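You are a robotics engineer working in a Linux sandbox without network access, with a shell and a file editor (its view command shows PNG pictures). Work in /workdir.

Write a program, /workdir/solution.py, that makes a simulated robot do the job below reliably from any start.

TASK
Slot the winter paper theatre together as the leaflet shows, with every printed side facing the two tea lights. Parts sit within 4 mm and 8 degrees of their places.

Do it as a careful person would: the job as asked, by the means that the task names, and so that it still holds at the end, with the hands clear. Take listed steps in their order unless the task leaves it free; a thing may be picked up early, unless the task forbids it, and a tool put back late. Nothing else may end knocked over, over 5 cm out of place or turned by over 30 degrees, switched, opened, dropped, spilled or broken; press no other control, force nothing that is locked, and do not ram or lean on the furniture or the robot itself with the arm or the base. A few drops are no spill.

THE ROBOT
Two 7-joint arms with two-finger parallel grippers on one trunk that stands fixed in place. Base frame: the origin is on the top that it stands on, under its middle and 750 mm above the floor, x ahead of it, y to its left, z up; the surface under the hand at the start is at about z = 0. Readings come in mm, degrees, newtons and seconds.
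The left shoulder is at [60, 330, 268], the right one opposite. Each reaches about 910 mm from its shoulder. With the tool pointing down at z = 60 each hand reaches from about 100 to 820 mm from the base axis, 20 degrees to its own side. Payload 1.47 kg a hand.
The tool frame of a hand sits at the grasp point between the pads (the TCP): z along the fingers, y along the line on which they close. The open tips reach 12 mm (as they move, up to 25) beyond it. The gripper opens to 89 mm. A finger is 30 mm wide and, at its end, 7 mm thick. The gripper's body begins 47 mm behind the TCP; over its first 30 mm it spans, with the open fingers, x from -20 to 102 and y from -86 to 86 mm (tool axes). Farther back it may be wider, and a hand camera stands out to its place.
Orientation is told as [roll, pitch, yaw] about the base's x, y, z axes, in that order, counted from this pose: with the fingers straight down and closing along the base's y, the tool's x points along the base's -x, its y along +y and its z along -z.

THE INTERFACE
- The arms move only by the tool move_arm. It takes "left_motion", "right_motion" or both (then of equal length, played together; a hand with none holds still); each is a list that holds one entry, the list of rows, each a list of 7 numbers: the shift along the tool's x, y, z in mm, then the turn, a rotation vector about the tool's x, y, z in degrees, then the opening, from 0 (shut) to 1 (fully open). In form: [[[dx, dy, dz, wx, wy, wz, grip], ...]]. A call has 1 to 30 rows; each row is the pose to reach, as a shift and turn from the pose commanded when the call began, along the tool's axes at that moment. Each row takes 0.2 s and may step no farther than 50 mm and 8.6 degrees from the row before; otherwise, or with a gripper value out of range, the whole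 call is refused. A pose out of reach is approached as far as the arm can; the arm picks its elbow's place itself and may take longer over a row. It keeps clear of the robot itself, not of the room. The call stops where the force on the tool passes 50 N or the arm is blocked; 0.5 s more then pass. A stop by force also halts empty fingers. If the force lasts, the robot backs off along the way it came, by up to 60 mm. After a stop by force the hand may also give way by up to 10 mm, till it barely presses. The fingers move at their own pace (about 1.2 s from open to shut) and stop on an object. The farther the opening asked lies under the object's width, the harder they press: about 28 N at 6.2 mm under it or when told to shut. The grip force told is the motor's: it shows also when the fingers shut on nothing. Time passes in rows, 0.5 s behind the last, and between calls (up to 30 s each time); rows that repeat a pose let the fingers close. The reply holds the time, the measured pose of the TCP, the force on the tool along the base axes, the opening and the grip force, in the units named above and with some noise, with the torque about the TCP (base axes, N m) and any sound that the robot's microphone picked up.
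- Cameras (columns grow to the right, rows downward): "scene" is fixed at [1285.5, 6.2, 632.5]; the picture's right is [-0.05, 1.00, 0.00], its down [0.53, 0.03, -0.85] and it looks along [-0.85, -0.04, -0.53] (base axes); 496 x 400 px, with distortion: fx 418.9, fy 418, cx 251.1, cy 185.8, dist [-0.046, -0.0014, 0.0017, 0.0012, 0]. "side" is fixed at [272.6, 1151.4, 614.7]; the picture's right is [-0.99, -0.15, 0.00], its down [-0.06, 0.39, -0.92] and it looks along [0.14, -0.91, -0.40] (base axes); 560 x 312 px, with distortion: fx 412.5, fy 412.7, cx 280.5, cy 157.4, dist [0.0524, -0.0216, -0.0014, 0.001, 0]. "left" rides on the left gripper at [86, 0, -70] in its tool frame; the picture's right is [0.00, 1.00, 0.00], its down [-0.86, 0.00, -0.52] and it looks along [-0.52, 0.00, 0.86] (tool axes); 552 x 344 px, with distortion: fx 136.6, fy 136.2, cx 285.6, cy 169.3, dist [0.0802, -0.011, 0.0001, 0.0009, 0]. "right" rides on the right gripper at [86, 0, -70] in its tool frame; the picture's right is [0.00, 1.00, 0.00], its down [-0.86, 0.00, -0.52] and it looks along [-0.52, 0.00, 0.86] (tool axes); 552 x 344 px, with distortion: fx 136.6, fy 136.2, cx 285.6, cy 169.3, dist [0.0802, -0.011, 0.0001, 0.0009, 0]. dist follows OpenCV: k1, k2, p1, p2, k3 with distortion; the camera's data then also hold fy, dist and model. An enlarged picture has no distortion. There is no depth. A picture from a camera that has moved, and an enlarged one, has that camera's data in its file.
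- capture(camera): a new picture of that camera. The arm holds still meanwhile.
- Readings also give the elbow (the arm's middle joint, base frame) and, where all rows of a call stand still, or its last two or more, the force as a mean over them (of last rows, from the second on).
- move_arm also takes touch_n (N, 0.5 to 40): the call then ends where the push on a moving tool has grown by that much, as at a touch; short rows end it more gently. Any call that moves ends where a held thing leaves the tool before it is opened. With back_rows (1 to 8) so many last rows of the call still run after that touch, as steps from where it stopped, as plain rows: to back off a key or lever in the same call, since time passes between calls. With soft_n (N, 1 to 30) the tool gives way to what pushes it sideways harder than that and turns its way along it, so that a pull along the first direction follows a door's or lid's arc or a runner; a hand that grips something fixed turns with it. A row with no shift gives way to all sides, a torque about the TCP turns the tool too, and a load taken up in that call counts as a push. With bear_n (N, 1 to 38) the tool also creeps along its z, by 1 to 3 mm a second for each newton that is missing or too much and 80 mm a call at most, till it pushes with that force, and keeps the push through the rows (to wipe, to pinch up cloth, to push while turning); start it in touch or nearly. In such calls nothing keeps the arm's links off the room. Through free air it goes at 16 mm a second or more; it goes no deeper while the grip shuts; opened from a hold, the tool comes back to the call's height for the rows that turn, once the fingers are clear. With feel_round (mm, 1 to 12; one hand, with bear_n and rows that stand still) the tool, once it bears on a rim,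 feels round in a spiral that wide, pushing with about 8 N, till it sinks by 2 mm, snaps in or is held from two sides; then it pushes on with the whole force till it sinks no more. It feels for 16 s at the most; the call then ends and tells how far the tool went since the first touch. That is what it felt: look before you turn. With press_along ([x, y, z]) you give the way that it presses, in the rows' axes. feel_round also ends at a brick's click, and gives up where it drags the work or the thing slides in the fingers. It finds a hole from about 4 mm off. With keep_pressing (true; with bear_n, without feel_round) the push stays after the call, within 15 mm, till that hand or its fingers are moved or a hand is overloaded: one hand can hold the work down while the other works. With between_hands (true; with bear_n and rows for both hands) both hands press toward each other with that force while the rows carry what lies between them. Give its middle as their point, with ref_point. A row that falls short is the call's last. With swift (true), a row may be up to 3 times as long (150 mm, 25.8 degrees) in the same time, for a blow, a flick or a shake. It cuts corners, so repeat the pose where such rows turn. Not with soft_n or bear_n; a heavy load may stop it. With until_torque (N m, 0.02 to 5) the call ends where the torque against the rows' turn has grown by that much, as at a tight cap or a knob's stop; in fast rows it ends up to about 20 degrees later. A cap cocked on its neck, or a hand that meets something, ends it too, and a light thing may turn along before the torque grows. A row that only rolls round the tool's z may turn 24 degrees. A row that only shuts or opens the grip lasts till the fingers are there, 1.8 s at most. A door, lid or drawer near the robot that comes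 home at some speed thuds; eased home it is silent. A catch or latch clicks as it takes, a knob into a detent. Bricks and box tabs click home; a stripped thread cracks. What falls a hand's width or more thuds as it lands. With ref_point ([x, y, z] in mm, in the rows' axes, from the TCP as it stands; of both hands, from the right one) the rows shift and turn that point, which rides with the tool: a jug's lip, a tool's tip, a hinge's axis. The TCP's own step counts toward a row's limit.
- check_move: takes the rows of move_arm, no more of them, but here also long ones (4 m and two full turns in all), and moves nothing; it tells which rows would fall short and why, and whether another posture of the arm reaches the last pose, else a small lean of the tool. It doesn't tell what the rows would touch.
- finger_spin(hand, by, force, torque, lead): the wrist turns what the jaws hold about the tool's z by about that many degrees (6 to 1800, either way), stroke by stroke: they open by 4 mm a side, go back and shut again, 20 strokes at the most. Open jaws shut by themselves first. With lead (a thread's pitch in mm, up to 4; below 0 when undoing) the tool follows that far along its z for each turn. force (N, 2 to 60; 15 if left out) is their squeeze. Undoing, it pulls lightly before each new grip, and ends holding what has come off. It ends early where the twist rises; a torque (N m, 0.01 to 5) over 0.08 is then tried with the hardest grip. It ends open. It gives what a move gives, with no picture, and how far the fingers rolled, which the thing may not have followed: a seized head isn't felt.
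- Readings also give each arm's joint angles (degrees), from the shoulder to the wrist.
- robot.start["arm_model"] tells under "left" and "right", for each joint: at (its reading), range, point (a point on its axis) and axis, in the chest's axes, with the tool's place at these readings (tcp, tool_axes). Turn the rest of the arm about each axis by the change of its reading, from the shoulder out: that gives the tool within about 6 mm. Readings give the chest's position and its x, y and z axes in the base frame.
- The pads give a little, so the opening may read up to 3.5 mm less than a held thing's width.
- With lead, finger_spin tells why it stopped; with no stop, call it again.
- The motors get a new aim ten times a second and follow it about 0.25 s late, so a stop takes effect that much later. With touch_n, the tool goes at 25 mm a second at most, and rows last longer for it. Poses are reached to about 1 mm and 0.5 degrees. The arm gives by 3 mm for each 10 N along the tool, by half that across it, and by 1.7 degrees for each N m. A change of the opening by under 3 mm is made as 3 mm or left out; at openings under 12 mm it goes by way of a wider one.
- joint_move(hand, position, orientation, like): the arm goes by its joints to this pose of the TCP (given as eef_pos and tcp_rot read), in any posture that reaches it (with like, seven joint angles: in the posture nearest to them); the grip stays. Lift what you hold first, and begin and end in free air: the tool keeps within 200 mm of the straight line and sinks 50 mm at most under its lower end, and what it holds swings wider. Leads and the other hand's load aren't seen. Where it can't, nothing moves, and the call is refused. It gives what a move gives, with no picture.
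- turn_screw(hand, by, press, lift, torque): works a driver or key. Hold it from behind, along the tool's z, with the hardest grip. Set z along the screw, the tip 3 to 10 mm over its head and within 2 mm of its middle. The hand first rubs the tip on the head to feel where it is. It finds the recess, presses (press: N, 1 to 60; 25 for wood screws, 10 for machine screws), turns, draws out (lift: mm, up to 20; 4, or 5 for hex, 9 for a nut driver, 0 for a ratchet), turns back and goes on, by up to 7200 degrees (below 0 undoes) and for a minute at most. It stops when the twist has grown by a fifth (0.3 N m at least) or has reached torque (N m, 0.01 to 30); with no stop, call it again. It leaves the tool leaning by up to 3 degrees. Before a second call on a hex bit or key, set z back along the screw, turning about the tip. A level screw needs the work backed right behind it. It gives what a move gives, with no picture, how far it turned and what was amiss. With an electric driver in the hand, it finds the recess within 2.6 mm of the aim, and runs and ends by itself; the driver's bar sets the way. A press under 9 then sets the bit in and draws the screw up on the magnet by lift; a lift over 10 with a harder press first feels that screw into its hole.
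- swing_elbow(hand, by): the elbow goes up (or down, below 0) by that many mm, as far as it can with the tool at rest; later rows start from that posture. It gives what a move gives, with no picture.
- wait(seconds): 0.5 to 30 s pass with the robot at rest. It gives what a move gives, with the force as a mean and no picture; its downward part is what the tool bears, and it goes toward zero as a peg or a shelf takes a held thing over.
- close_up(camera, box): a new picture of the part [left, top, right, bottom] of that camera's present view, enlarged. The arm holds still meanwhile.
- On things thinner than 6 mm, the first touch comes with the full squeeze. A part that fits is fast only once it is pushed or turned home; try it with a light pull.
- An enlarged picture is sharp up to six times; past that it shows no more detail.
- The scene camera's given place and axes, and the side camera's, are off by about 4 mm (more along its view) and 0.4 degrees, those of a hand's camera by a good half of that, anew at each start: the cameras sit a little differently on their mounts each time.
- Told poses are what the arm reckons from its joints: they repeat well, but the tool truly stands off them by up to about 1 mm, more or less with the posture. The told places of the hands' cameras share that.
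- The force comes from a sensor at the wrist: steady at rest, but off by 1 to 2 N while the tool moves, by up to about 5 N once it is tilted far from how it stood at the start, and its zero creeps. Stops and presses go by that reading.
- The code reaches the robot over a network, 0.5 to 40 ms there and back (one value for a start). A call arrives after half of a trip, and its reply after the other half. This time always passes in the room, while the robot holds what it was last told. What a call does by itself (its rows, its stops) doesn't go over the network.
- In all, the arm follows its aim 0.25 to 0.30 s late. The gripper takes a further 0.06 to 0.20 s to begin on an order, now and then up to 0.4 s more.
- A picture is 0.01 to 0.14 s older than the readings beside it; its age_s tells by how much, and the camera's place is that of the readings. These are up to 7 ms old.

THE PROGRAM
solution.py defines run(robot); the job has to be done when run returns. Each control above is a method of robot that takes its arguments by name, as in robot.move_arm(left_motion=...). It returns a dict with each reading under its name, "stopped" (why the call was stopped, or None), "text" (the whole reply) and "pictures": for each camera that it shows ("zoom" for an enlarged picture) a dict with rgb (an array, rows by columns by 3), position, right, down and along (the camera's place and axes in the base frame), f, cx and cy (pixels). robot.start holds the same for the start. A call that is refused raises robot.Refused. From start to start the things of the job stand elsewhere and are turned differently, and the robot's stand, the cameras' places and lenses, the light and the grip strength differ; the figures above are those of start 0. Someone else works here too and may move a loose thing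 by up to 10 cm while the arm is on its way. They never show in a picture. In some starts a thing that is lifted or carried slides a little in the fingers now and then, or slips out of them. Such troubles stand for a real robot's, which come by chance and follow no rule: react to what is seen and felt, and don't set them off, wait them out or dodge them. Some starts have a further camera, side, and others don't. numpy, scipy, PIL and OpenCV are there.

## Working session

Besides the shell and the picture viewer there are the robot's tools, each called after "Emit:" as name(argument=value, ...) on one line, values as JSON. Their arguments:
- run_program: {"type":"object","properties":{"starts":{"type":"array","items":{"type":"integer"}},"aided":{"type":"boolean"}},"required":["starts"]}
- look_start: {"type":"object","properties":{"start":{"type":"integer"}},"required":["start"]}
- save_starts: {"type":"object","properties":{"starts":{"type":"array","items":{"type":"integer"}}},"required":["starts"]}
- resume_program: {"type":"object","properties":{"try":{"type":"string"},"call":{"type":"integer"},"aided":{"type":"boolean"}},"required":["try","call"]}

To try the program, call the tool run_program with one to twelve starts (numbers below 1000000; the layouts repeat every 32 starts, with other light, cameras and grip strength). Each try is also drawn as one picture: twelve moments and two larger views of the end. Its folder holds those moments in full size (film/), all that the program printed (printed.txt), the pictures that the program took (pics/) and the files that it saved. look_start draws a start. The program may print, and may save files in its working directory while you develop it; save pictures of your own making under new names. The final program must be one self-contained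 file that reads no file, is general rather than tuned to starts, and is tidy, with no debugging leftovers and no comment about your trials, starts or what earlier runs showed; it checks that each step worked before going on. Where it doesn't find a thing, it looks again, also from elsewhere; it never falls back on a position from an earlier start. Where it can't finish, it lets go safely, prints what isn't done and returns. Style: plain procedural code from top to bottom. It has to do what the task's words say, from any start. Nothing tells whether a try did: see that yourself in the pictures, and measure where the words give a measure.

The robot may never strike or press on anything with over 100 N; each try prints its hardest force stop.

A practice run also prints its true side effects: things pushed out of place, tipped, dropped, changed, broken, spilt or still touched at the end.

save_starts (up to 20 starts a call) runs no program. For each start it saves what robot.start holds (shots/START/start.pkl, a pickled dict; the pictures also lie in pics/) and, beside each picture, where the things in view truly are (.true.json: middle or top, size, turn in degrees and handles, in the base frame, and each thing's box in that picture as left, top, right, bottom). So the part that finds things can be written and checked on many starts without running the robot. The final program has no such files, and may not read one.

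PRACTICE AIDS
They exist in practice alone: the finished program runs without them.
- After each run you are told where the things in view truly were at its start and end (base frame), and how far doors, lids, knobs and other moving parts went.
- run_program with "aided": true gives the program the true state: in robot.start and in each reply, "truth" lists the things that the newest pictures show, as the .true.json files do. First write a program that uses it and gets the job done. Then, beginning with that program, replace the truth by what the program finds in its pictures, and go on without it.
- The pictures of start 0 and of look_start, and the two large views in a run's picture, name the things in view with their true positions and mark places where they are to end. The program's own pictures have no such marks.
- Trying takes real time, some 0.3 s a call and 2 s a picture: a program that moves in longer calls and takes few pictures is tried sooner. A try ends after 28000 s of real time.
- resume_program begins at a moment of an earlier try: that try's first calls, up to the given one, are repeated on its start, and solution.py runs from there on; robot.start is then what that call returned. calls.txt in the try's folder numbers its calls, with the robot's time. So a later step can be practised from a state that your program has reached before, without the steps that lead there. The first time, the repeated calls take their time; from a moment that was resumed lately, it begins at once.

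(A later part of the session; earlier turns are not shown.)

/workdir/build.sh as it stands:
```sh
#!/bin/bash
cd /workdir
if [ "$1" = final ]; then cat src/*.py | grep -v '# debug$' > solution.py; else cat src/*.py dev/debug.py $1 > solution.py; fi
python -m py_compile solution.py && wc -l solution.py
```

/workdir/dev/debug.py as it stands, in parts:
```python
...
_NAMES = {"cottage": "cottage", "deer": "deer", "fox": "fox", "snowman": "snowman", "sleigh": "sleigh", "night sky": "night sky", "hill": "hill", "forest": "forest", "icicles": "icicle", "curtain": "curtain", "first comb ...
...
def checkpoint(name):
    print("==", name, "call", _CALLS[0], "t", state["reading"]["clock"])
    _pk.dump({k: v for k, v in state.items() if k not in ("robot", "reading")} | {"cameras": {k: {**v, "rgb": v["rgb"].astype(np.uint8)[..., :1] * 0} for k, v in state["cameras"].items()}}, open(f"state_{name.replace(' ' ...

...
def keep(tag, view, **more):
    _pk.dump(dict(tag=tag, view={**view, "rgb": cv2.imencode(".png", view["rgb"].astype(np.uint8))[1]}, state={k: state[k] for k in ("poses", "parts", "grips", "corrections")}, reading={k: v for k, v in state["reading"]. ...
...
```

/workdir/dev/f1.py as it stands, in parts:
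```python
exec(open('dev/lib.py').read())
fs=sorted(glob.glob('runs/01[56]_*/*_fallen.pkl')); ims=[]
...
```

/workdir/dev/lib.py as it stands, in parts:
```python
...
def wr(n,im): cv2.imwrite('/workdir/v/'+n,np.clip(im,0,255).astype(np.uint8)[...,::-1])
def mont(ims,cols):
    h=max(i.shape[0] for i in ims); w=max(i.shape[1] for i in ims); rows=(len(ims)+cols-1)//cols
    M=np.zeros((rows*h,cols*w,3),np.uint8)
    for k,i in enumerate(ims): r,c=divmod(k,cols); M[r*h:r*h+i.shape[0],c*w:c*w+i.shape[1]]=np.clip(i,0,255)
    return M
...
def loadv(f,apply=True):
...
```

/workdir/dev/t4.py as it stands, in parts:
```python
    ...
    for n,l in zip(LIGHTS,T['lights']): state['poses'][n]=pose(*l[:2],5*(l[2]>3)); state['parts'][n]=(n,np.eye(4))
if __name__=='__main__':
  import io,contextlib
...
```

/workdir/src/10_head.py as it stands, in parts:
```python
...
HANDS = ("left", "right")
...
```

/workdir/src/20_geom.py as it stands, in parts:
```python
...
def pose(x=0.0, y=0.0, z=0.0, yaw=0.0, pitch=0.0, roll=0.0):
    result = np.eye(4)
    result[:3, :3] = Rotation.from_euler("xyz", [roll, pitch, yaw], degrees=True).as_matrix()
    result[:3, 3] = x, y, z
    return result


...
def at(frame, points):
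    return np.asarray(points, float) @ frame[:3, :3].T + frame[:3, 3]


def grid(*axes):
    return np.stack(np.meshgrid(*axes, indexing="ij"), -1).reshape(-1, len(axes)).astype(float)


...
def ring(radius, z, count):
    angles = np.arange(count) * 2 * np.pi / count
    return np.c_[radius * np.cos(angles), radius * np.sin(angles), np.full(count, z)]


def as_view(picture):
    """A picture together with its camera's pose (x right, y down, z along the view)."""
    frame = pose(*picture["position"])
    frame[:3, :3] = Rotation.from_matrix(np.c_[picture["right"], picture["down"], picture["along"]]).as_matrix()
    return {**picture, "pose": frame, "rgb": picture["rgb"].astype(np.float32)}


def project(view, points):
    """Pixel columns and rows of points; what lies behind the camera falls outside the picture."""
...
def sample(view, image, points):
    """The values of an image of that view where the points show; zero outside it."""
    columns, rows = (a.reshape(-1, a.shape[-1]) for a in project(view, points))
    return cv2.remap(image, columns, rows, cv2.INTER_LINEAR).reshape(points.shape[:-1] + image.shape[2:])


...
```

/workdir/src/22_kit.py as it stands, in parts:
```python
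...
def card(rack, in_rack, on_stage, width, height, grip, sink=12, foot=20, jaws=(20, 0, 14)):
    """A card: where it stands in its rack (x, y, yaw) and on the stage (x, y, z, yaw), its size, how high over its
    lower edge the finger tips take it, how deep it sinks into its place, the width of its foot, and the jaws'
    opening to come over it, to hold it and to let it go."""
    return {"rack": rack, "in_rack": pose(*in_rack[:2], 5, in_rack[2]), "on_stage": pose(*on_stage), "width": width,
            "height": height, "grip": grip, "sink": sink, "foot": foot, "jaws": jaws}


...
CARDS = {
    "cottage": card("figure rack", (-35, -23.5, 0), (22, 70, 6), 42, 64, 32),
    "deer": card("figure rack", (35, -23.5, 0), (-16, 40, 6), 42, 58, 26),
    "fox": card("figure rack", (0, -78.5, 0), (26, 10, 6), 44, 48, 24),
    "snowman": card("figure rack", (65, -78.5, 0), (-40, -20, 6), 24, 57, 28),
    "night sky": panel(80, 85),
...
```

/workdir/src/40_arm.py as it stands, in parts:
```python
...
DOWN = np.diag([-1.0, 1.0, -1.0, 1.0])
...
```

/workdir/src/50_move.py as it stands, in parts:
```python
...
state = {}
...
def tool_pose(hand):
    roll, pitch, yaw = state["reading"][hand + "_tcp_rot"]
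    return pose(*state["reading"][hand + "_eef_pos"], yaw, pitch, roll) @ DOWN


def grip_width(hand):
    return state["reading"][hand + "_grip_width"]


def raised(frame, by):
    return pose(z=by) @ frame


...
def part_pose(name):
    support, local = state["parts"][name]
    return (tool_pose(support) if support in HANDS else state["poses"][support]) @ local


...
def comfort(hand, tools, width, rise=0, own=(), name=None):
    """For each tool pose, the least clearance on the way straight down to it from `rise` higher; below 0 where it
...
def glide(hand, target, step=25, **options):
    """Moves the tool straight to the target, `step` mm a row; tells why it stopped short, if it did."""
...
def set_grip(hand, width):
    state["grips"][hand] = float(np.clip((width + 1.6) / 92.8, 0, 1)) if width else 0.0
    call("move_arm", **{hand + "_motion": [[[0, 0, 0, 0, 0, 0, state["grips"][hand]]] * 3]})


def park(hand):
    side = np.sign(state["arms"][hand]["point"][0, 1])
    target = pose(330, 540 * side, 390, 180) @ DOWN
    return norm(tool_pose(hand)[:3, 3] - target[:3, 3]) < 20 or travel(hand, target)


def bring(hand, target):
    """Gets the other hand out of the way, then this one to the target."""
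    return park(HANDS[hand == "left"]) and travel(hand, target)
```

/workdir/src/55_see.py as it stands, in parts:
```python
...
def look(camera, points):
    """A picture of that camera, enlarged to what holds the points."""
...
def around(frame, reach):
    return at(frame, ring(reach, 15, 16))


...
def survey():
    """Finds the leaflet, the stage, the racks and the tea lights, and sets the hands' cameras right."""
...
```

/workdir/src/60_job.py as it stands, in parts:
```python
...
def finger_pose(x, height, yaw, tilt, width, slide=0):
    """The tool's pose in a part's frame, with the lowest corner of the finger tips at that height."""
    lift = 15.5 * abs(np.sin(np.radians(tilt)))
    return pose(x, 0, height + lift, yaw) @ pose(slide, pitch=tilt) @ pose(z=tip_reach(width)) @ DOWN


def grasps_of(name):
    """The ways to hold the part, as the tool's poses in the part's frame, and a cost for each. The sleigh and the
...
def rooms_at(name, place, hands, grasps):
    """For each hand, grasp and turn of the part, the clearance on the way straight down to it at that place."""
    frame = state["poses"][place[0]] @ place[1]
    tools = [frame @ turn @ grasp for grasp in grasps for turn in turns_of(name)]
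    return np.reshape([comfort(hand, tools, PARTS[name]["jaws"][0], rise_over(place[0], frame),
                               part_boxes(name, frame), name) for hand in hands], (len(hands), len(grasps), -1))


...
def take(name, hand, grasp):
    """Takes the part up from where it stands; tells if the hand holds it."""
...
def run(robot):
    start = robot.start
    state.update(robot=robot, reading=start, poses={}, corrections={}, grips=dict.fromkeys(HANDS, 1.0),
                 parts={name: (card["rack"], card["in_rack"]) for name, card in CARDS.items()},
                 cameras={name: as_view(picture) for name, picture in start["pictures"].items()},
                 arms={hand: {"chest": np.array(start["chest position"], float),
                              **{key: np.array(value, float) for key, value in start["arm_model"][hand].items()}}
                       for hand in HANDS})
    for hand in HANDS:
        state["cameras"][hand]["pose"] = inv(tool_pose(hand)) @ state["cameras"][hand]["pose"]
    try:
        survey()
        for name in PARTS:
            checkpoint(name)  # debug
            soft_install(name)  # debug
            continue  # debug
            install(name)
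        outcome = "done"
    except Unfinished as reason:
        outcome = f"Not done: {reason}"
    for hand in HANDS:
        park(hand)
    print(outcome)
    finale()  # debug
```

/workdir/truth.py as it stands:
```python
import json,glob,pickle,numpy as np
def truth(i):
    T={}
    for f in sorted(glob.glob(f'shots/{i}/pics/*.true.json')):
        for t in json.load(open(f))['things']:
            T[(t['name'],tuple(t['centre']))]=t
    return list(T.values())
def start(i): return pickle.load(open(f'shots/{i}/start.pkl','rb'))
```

View /workdir/v/a.png

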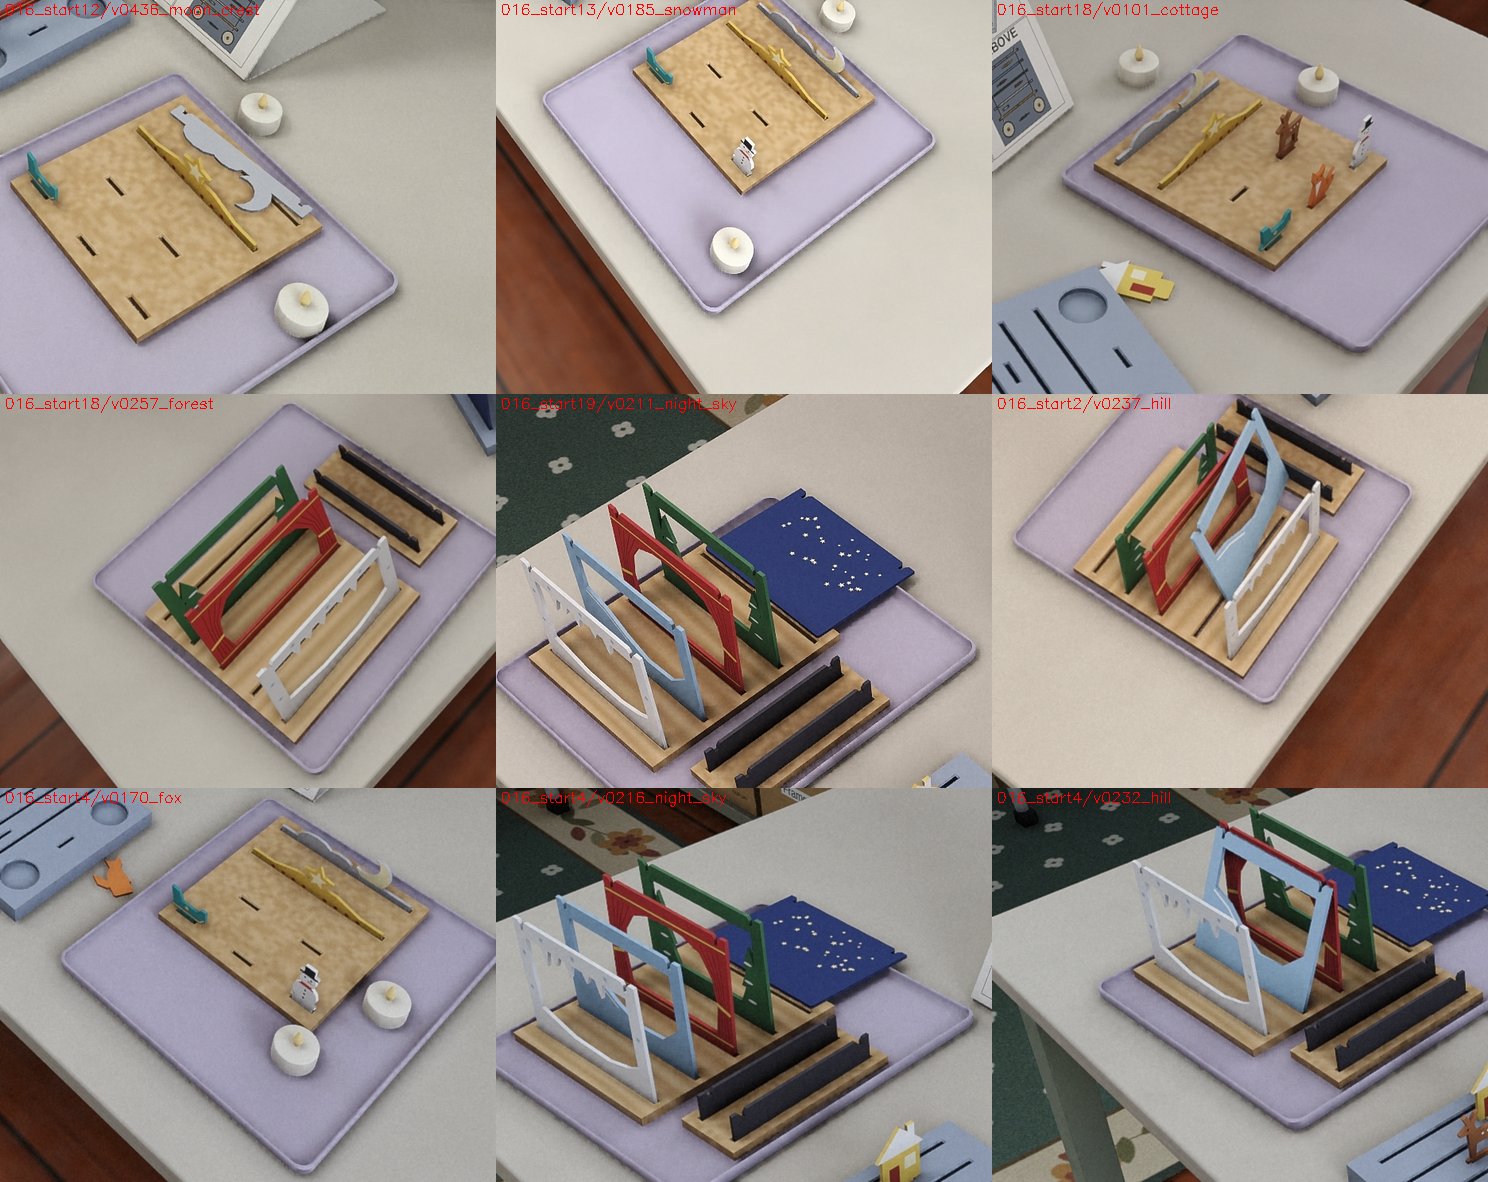

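View /workdir/v/b.png

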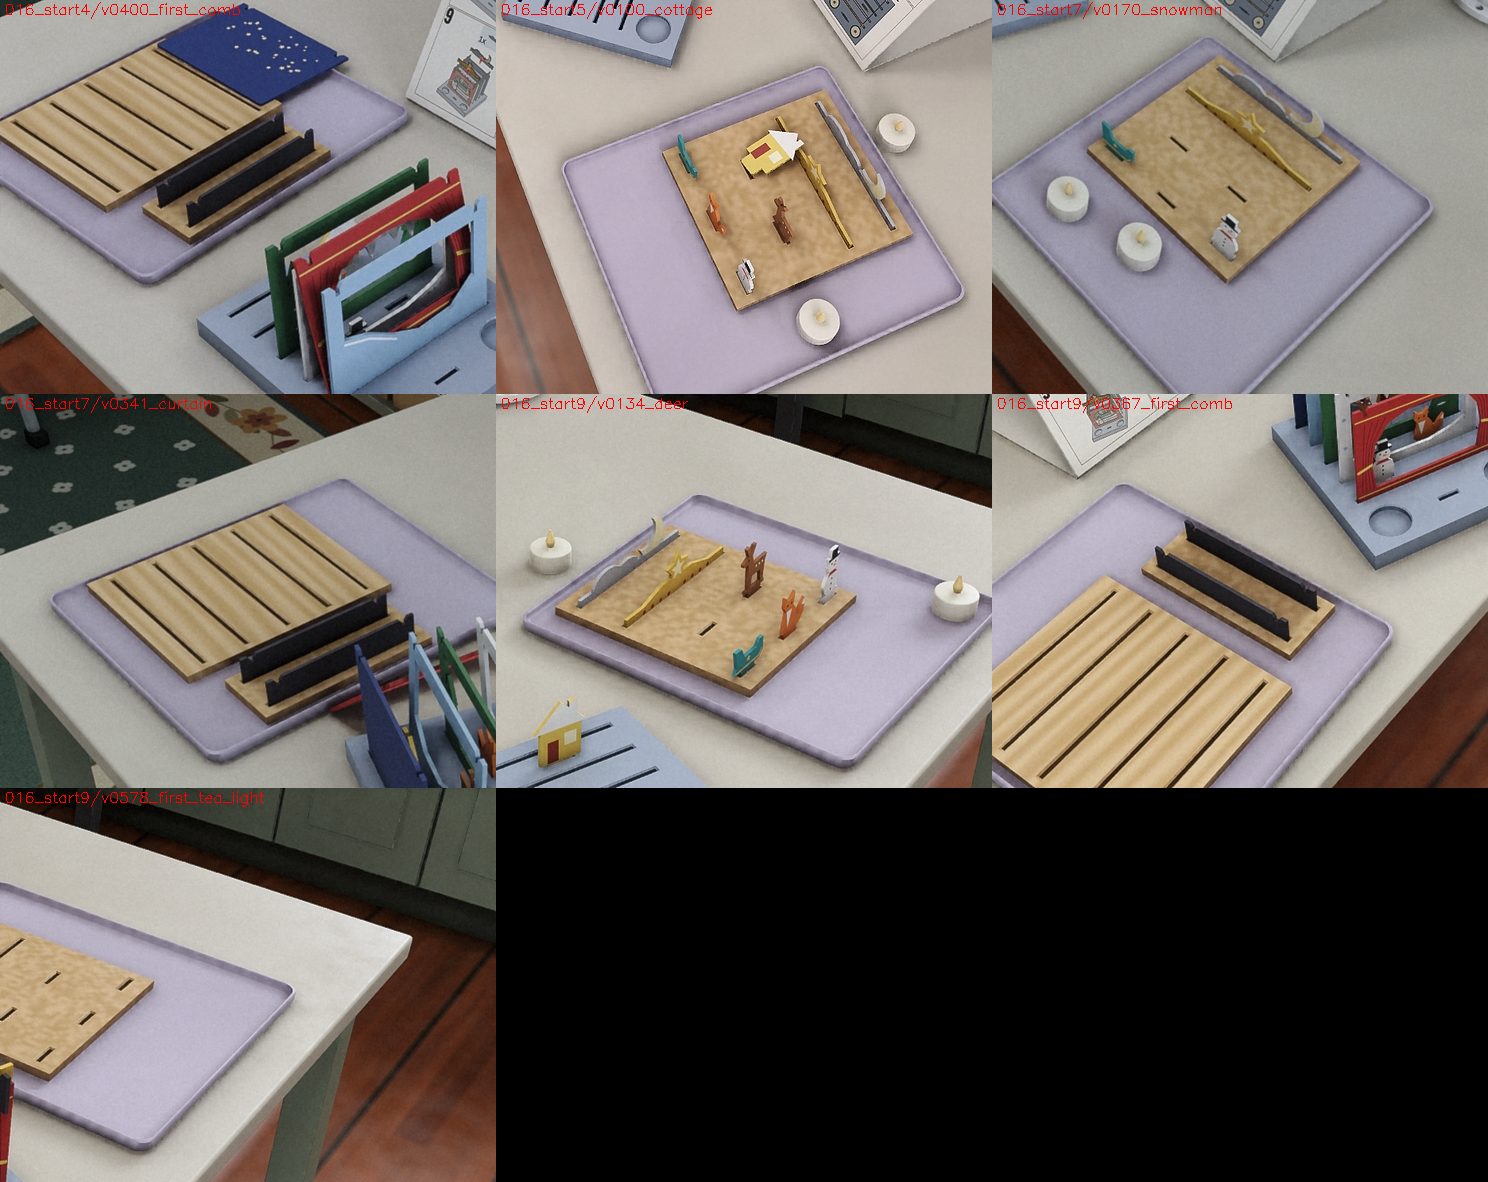

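```bash
cd /workdir
cat > dev/f2.py <<'E'
exec(open('dev/lib.py').read())
for n in CARDS:
    out=[]
    for f in sorted(glob.glob(f'runs/016_*/*_{n.replace(" ","_")}_scene_lifted.pkl')):
        d,v=loadv(f); F=part_pose(n); e=at(inv(F),v['pose'][:3,3]); c=e[1]/norm(e)
        if state['reading'][d['hand']+'_grip_width']>1: out.append((round(c,2),f.split('/')[1],int(norm(e))))
    out.sort(); print(n,out[:2],out[-2:])
E
python dev/f2.py; python - <<'E'
import sys; sys.path.insert(0,'/workdir')
from truth import truth
for t in truth(0): print(t)
E
```

```text
cottage [(np.float64(-0.63), '016_start14', 938), (np.float64(-0.61), '016_start4', 890)] [(np.float64(-0.39), '016_start2', 1563), (np.float64(-0.37), '016_start1', 918)]
deer [(np.float64(-0.63), '016_start14', 920), (np.float64(-0.62), '016_start4', 873)] [(np.float64(-0.37), '016_start2', 1609), (np.float64(-0.3), '016_start5', 876)]
fox [(np.float64(-0.59), '016_start14', 898), (np.float64(-0.57), '016_start4', 851)] [(np.float64(-0.25), '016_start5', 869), (np.float64(0.51), '016_start6', 1269)]
snowman [(np.float64(-0.61), '016_start14', 879), (np.float64(-0.58), '016_start4', 832)] [(np.float64(-0.32), '016_start1', 884), (np.float64(-0.24), '016_start5', 852)]
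night sky [(np.float64(-0.63), '016_start9', 816), (np.float64(-0.57), '016_start18', 885)] [(np.float64(-0.25), '016_start12', 1271), (np.float64(-0.24), '016_start5', 1216)]
hill [(np.float64(-0.53), '016_start9', 746), (np.float64(-0.46), '016_start18', 823)] [(np.float64(-0.16), '016_start12', 1246), (np.float64(-0.14), '016_start5', 1193)]
forest [(np.float64(-0.6), '016_start9', 791), (np.float64(-0.53), '016_start18', 863)] [(np.float64(-0.29), '016_start13', 1257), (np.float64(-0.22), '016_start12', 1262)]
icicles [(np.float64(-0.48), '016_start9', 726), (np.float64(-0.44), '016_start6', 1499)] [(np.float64(-0.28), '016_start2', 1174), (np.float64(-0.13), '016_start12', 1242)]
curtain [(np.float64(-0.56), '016_start9', 768), (np.float64(-0.5), '016_start18', 842)] [(np.float64(-0.34), '016_start2', 1200), (np.float64(-0.19), '016_start12', 1254)]
first comb [(np.float64(-0.8), '016_start12', 1162), (np.float64(-0.72), '016_start7', 1122)] [(np.float64(0.34), '016_start18', 943), (np.float64(0.5), '016_start9', 887)]
second comb [(np.float64(-0.81), '016_start12', 1191), (np.float64(-0.75), '016_start4', 1136)] [(np.float64(0.31), '016_start18', 931), (np.float64(0.47), '016_start9', 869)]
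moon crest [(np.float64(-0.69), '016_start14', 1004), (np.float64(-0.67), '016_start4', 955)] [(np.float64(-0.49), '016_start9', 1261), (np.float64(-0.46), '016_start18', 1257)]
star crest [(np.float64(-0.65), '016_start14', 975), (np.float64(-0.64), '016_start4', 925)] [(np.float64(-0.45), '016_start9', 1240), (np.float64(-0.43), '016_start18', 1236)]
sleigh [(np.float64(-0.57), '016_start14', 931), (np.float64(-0.55), '016_start4', 880)] [(np.float64(-0.4), '016_start9', 1147), (np.float64(-0.36), '016_start18', 1149)]
{'name': 'theatre stage', 'centre': [468.0, -37.0, 9.0], 'size': [190.0, 200.0, 18.0], 'yaw': 24.0, 'tilt': 0, 'foot_top_z': [0.0, 18.0], 'box': [243, 165, 315, 203]}
{'name': 'curtain panel', 'centre': [703.0, -288.0, 61.0], 'size': [150.0, 3.0, 112.0], 'yaw': 138.0, 'tilt': 3, 'foot_top_z': [5.0, 117.0], 'box': [217, 118, 238, 154]}
{'name': 'icicle panel', 'centre': [759.0, -227.0, 61.0], 'size': [150.0, 3.0, 112.0], 'yaw': 138.0, 'tilt': 0, 'foot_top_z': [5.0, 117.0], 'box': [197, 122, 220, 160]}
{'name': 'forest panel', 'centre': [678.0, -316.0, 61.0], 'size': [150.0, 3.0, 112.0], 'yaw': 138.0, 'tilt': 0, 'foot_top_z': [5.0, 117.0], 'box': [224, 116, 247, 152]}
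{'name': 'hill panel', 'centre': [732.0, -257.0, 61.0], 'size': [150.0, 3.0, 112.0], 'yaw': 138.0, 'tilt': 0, 'foot_top_z': [5.0, 117.0], 'box': [206, 120, 229, 157]}
{'name': 'night sky panel', 'centre': [651.0, -345.0, 61.0], 'size': [150.0, 3.0, 112.0], 'yaw': 138.0, 'tilt': 0, 'foot_top_z': [5.0, 117.0], 'box': [233, 114, 256, 149]}
{'name': 'card cottage', 'centre': [257.0, 116.0, 37.0], 'size': [42.0, 3.0, 64.0], 'yaw': 135.0, 'tilt': 0, 'foot_top_z': [5.0, 69.0], 'box': [337, 193, 348, 212]}
{'name': 'card deer', 'centre': [209.0, 164.0, 34.0], 'size': [38.0, 3.0, 58.0], 'yaw': 135.0, 'tilt': 0, 'foot_top_z': [5.0, 63.0], 'box': [355, 202, 366, 223]}
{'name': 'card fox', 'centre': [269.0, 182.0, 29.0], 'size': [33.0, 3.0, 48.0], 'yaw': 135.0, 'tilt': 0, 'foot_top_z': [5.0, 53.0], 'box': [333, 207, 343, 224]}
{'name': 'card snowman', 'centre': [226.0, 226.0, 34.0], 'size': [24.0, 3.0, 57.0], 'yaw': 135.0, 'tilt': 0, 'foot_top_z': [5.0, 62.0], 'box': [350, 216, 358, 235]}
{'name': 'card sleigh', 'centre': [317.0, 134.0, 23.0], 'size': [42.0, 3.0, 35.0], 'yaw': 135.0, 'tilt': 0, 'foot_top_z': [5.0, 40.0], 'box': [316, 200, 326, 213]}
{'name': 'notched comb', 'centre': [618.0, -207.0, 20.0], 'size': [140.0, 3.0, 30.0], 'yaw': -132.0, 'tilt': 0, 'foot_top_z': [5.0, 35.0], 'box': [228, 148, 260, 163]}
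{'name': 'battery tea light', 'centre': [360.0, 190.0, 23.0], 'size': [37.0, 37.0, 35.0], 'yaw': 135.0, 'tilt': 0, 'foot_top_z': [5.0, 40.0], 'box': [296, 212, 310, 227]}
{'name': 'notched comb', 'centre': [591.0, -183.0, 20.0], 'size': [140.0, 3.0, 30.0], 'yaw': -132.0, 'tilt': 0, 'foot_top_z': [5.0, 35.0], 'box': [233, 151, 266, 166]}
{'name': 'battery tea light', 'centre': [257.0, 313.0, 23.0], 'size': [37.0, 37.0, 35.0], 'yaw': -90.0, 'tilt': 0, 'foot_top_z': [5.0, 40.0], 'box': [333, 242, 349, 259]}
{'name': 'star crest', 'centre': [194.0, 102.0, 28.0], 'size': [146.0, 3.0, 45.0], 'yaw': 135.0, 'tilt': 0, 'foot_top_z': [5.0, 50.0], 'box': [347, 197, 385, 221]}
```

```bash
cd /workdir && cat > dev/f3.py <<'E'
exec(open('dev/lib.py').read())
ims=[]
for i in range(20):
    s=start(i); v=as_view(s['pictures']['scene']); v2=as_view(s['pictures']['side'])
    P=grid(np.arange(1100,-300,-5),np.arange(1000,-1000,-5),[0]).reshape(280,400,3)
    im=sample(v,v['rgb'],P); im2=sample(v2,v2['rgb'],P); im=np.where(im.sum(2,keepdims=True)>0,im,im2).astype(np.uint8).copy()
    for y in (330,-330): cv2.circle(im,(int((1000-y)/5),int((1100-60)/5)),int(715/5),(255,0,0),1)
    cv2.putText(im,str(i),(4,14),0,0.5,(255,255,0),2); ims.append(im)
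wr('a.png',mont(ims,4))
E
python dev/f3.py
```

```text
(no output)
```

View /workdir/v/a.png

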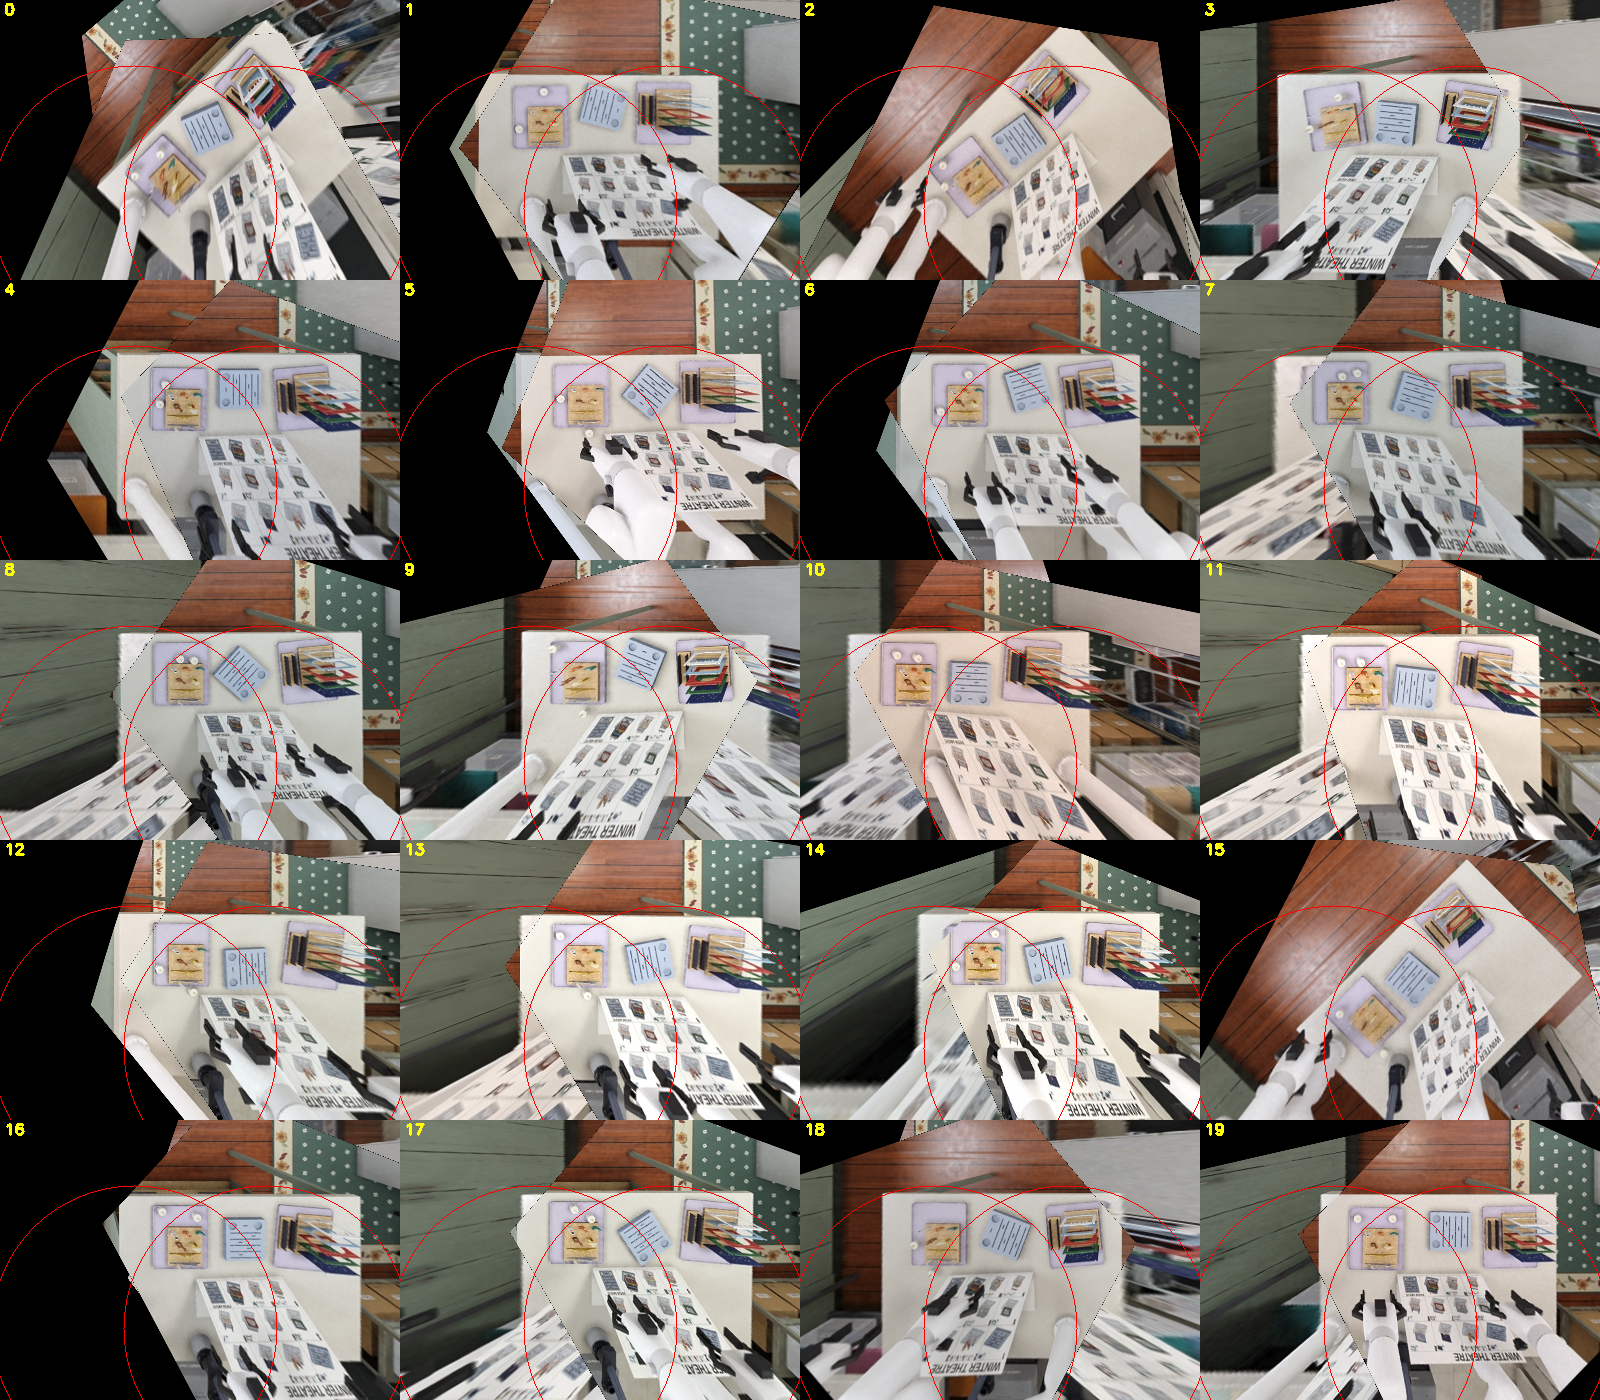

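```bash
cd /workdir && cat > dev/f2.py <<'E'
exec(open('dev/lib.py').read())
def rect(v,F,w,h,s,y=-1.5):
    P=grid(np.arange(h+8,-8,-s),np.arange(-w/2-8,w/2+8,s)); n=len(np.arange(h+8,-8,-s))
    P=np.c_[P[:,1],np.full(len(P),y),P[:,0]].reshape(n,-1,3); c,r=project(v,at(F,P)); return cv2.remap(v['rgb'],c,r,cv2.INTER_CUBIC)
if __name__=='__main__':
  ims=[]
  for n in CARDS:
    out=[]
    for f in sorted(glob.glob(f'runs/016_*/*_{n.replace(" ","_")}_scene_*.pkl')):
        d,v=loadv(f); F=part_pose(n); e=at(inv(F),v['pose'][:3,3]); c=e[1]/norm(e)
        if state['reading'][d['hand']+'_grip_width']>1: out.append((c/norm(e),rect(v,F,CARDS[n]['width'],CARDS[n]['height'],0.45 if CARDS[n]['width']>100 else 0.25)))
    out.sort(key=lambda o:o[0]); ims.append([o[1] for o in out[:3]+out[-1:]])
  wr('a.png',mont(sum(ims[4:9],[]),4)); wr('b.png',mont(sum(ims[:4]+ims[13:],[]),8)); wr('c.png',mont(sum(ims[10:13],[]),4))
E
python dev/f2.py
```

```text
(no output)
```

View /workdir/v/a.png

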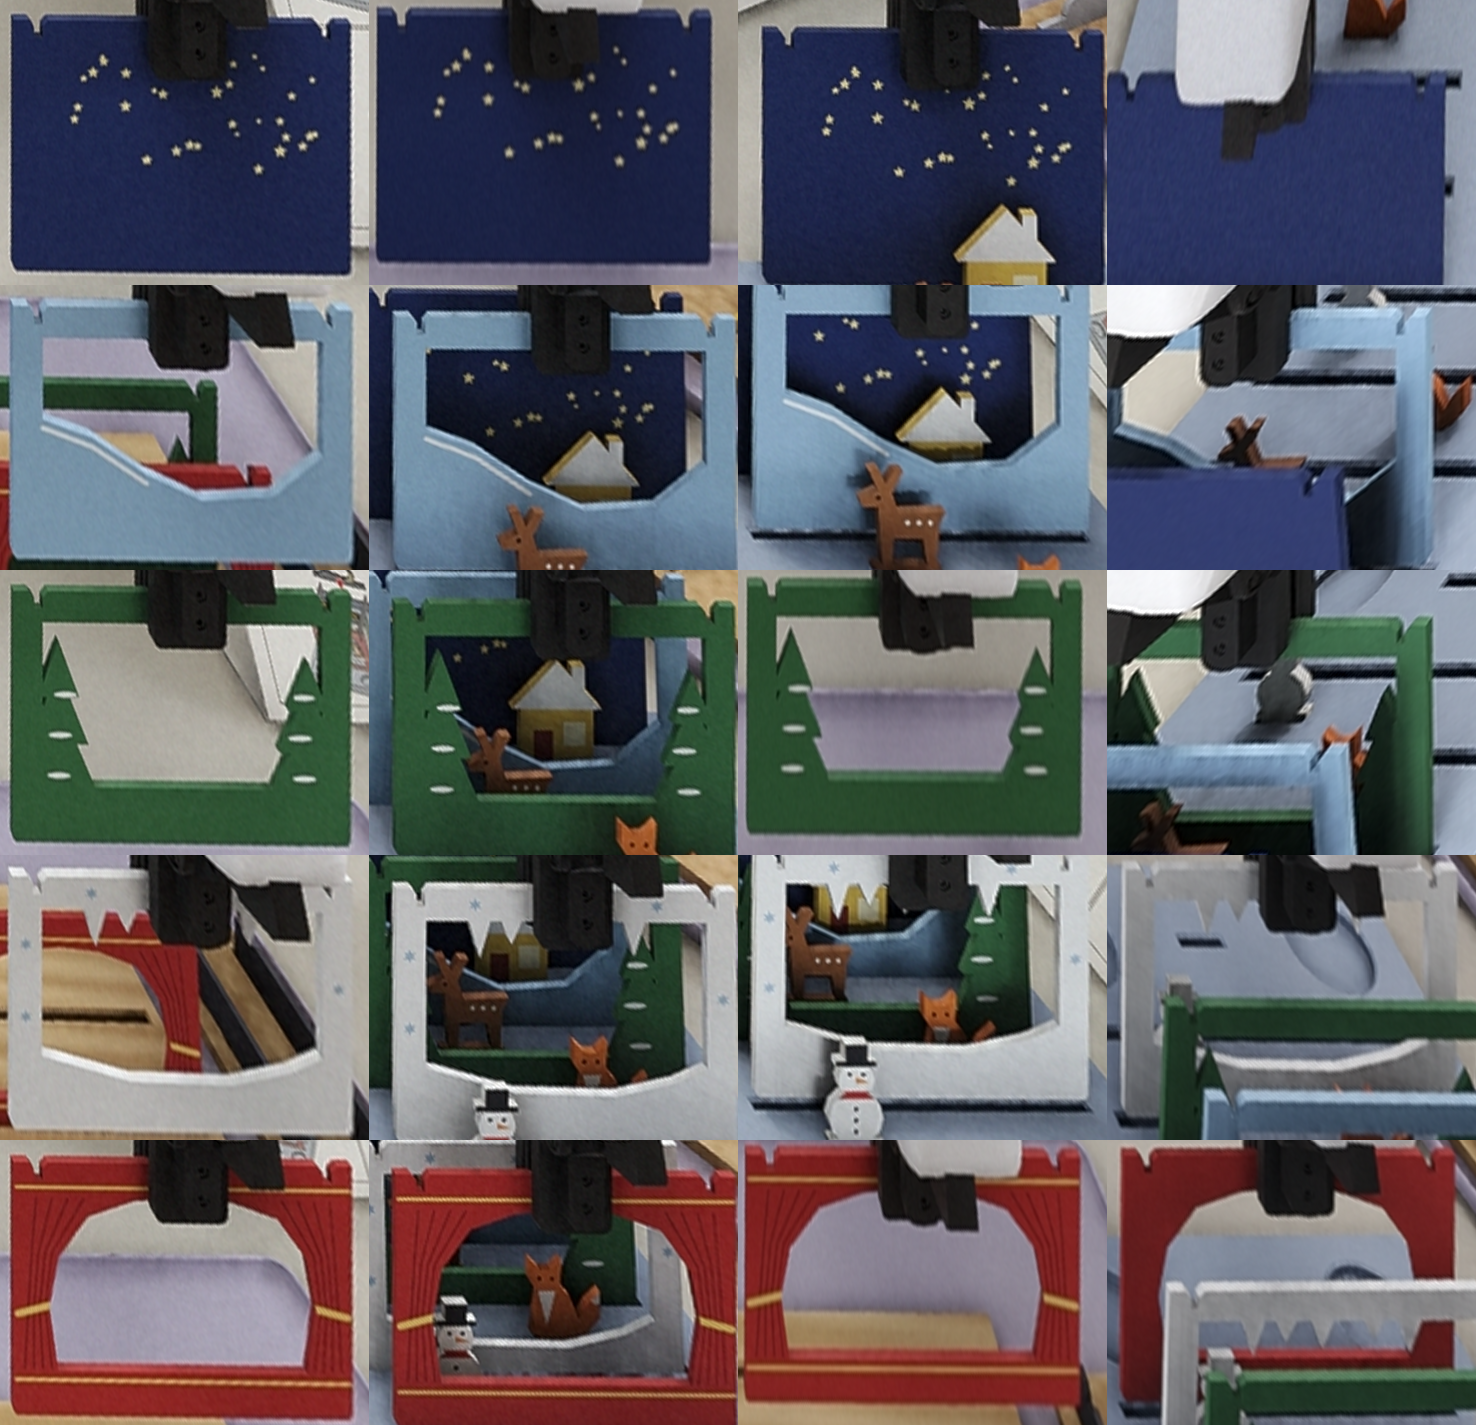

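View /workdir/v/b.png

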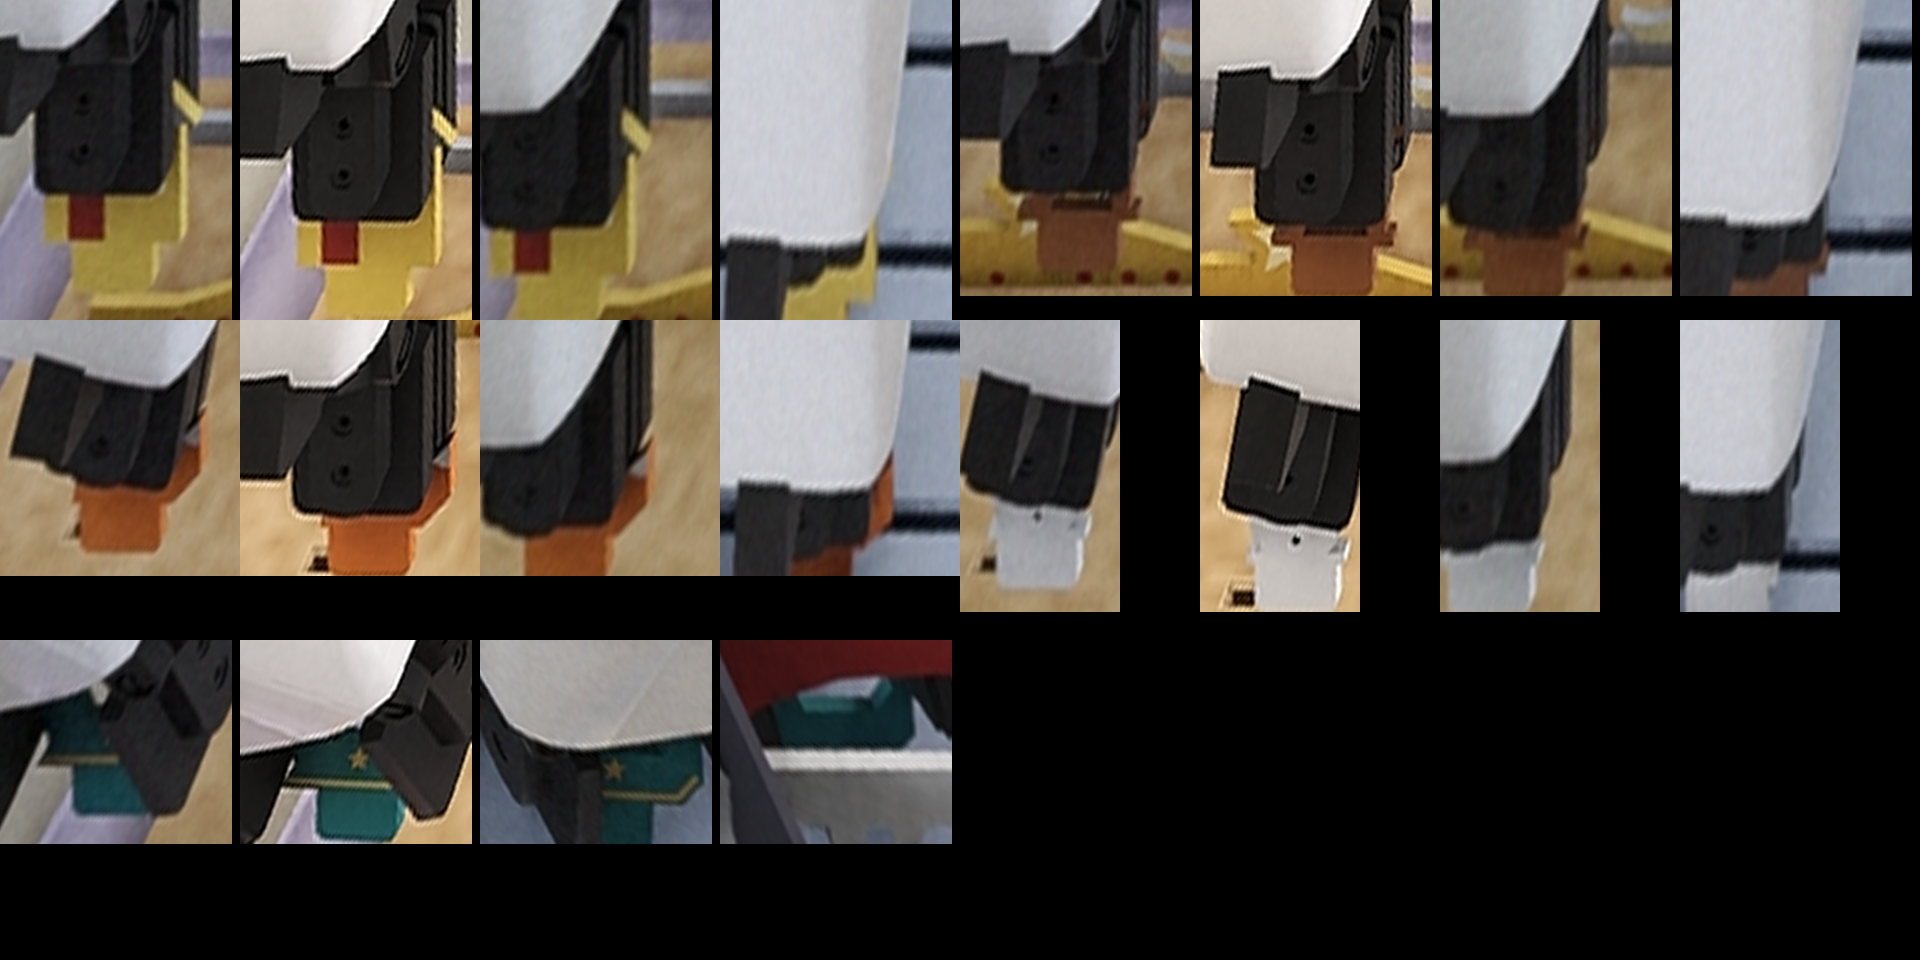

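View /workdir/v/c.png

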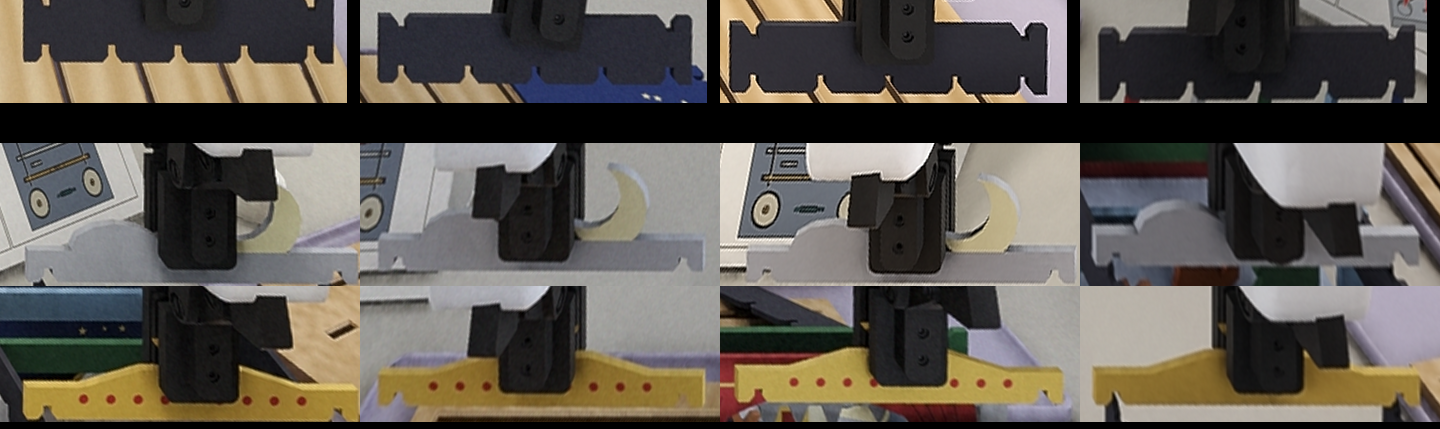

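```bash
cd /workdir && cat > dev/x2.py <<'E'

def lay(name, hand, spot, faceup=True):
    held = state["parts"][name][1]
    opts = [(pose(*spot, yaw) @ inv(held), yaw) for yaw in range(0, 360, 30)]
    sc = comfort(hand, [raised(t, 12) for t, _ in opts], 20, 100, (), name)
    yaw = opts[int(np.argmax(sc))][1]; h = CARDS[name]["height"]; sg = 1 if faceup else -1
    F = pose(*spot, yaw) @ pose(0, -sg * h / 2); tool = F @ inv(held)
    bring(hand, raised(tool, 150)); glide(hand, raised(tool, 20)); glide(hand, raised(tool, -2), 2, touch_n=3)
    set_grip(hand, 24); glide(hand, pose(*F[:3, 1] * sg * (20 + h * 0.2)) @ tool_pose(hand), 4); glide(hand, raised(tool_pose(hand), 120))
    del state["parts"][name]
def shoot(name, hand, spot):
    look("scene", around(pose(*spot), 120))
    t = [t for t in _TRUTH["last"] if _NAMES[name] in t["name"]]; t = min(t, key=lambda t: norm(np.array(t["centre"]) - spot)) if t else {"centre": spot}
    c = np.array(t["centre"]); big = CARDS[name]["width"] > 100; print(name, t)
    opts = [pose(c[0], c[1], c[2] + (190 if big else 110), yaw) @ DOWN @ pose(-86) for yaw in range(0, 360, 30)]
    tool = opts[int(np.argmax(comfort(hand, opts, 20, 0)))]
    if bring(hand, tool): keep("flat_" + name, look(hand, at(pose(*c), ring(100 if big else 45, 0, 16))), name=name)
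def run(robot):
    start = robot.start
    state.update(robot=robot, reading=start, poses={}, corrections={}, grips=dict.fromkeys(HANDS, 1.0),
                 parts={name: (card["rack"], card["in_rack"]) for name, card in CARDS.items()},
                 cameras={name: as_view(picture) for name, picture in start["pictures"].items()},
                 arms={hand: {"chest": np.array(start["chest position"], float), **{key: np.array(value, float) for key, value in start["arm_model"][hand].items()}} for hand in HANDS})
    for hand in HANDS: state["cameras"][hand]["pose"] = inv(tool_pose(hand)) @ state["cameras"][hand]["pose"]
    survey(); P = state["poses"]; checkpoint("a")
    fr = lambda x, y, z: at(P["figure rack"], [x, y, z]); pr = lambda x, y, z: at(P["panel rack"], [x, y, z])
    spots = {"cottage": (330, 330, 0), "deer": (420, 330, 0), "fox": (510, 330, 0), "snowman": at(P["stage"], [0, -75, 18]), "sleigh": (600, 330, 0), "star crest": (300, 170, 0), "moon crest": fr(0, 0, 13),
             "night sky": (290, -560, 0), "hill": (150, -700, 0), "forest": (330, -725, 0), "curtain": at(P["stage"], [0, 40, 18]), "icicles": pr(0, 0, 13), "first comb": pr(50, -135, 7)}
    for name, spot in spots.items():
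        spot = np.array(spot, float); hand = "left" if CARDS[name]["rack"] == "figure rack" else "right"
        if name == "sleigh": grasps = [finger_pose(0, 20, yaw, 0, 3) for yaw in (0, 180)]; CARDS[name]["jaws"] = (20, 0, 14)
        else: grasps = [g for g, c in zip(*grasps_of(name)) if c < 4]
        r = rooms_at(name, state["parts"][name], [hand], grasps)[0, :, 0]
        checkpoint(name)
        for _ in range(2):
            try:
                if take(name, hand, grasps[int(np.argmax(r))]): lay(name, hand, spot); break
            except Unfinished as e:
                print(e); del state["parts"][name]; break
        shoot(name, hand, spot)
    for hand in HANDS: park(hand)
    checkpoint("z")
E
./build.sh dev/x2.py
```

```text
1214 solution.py
```

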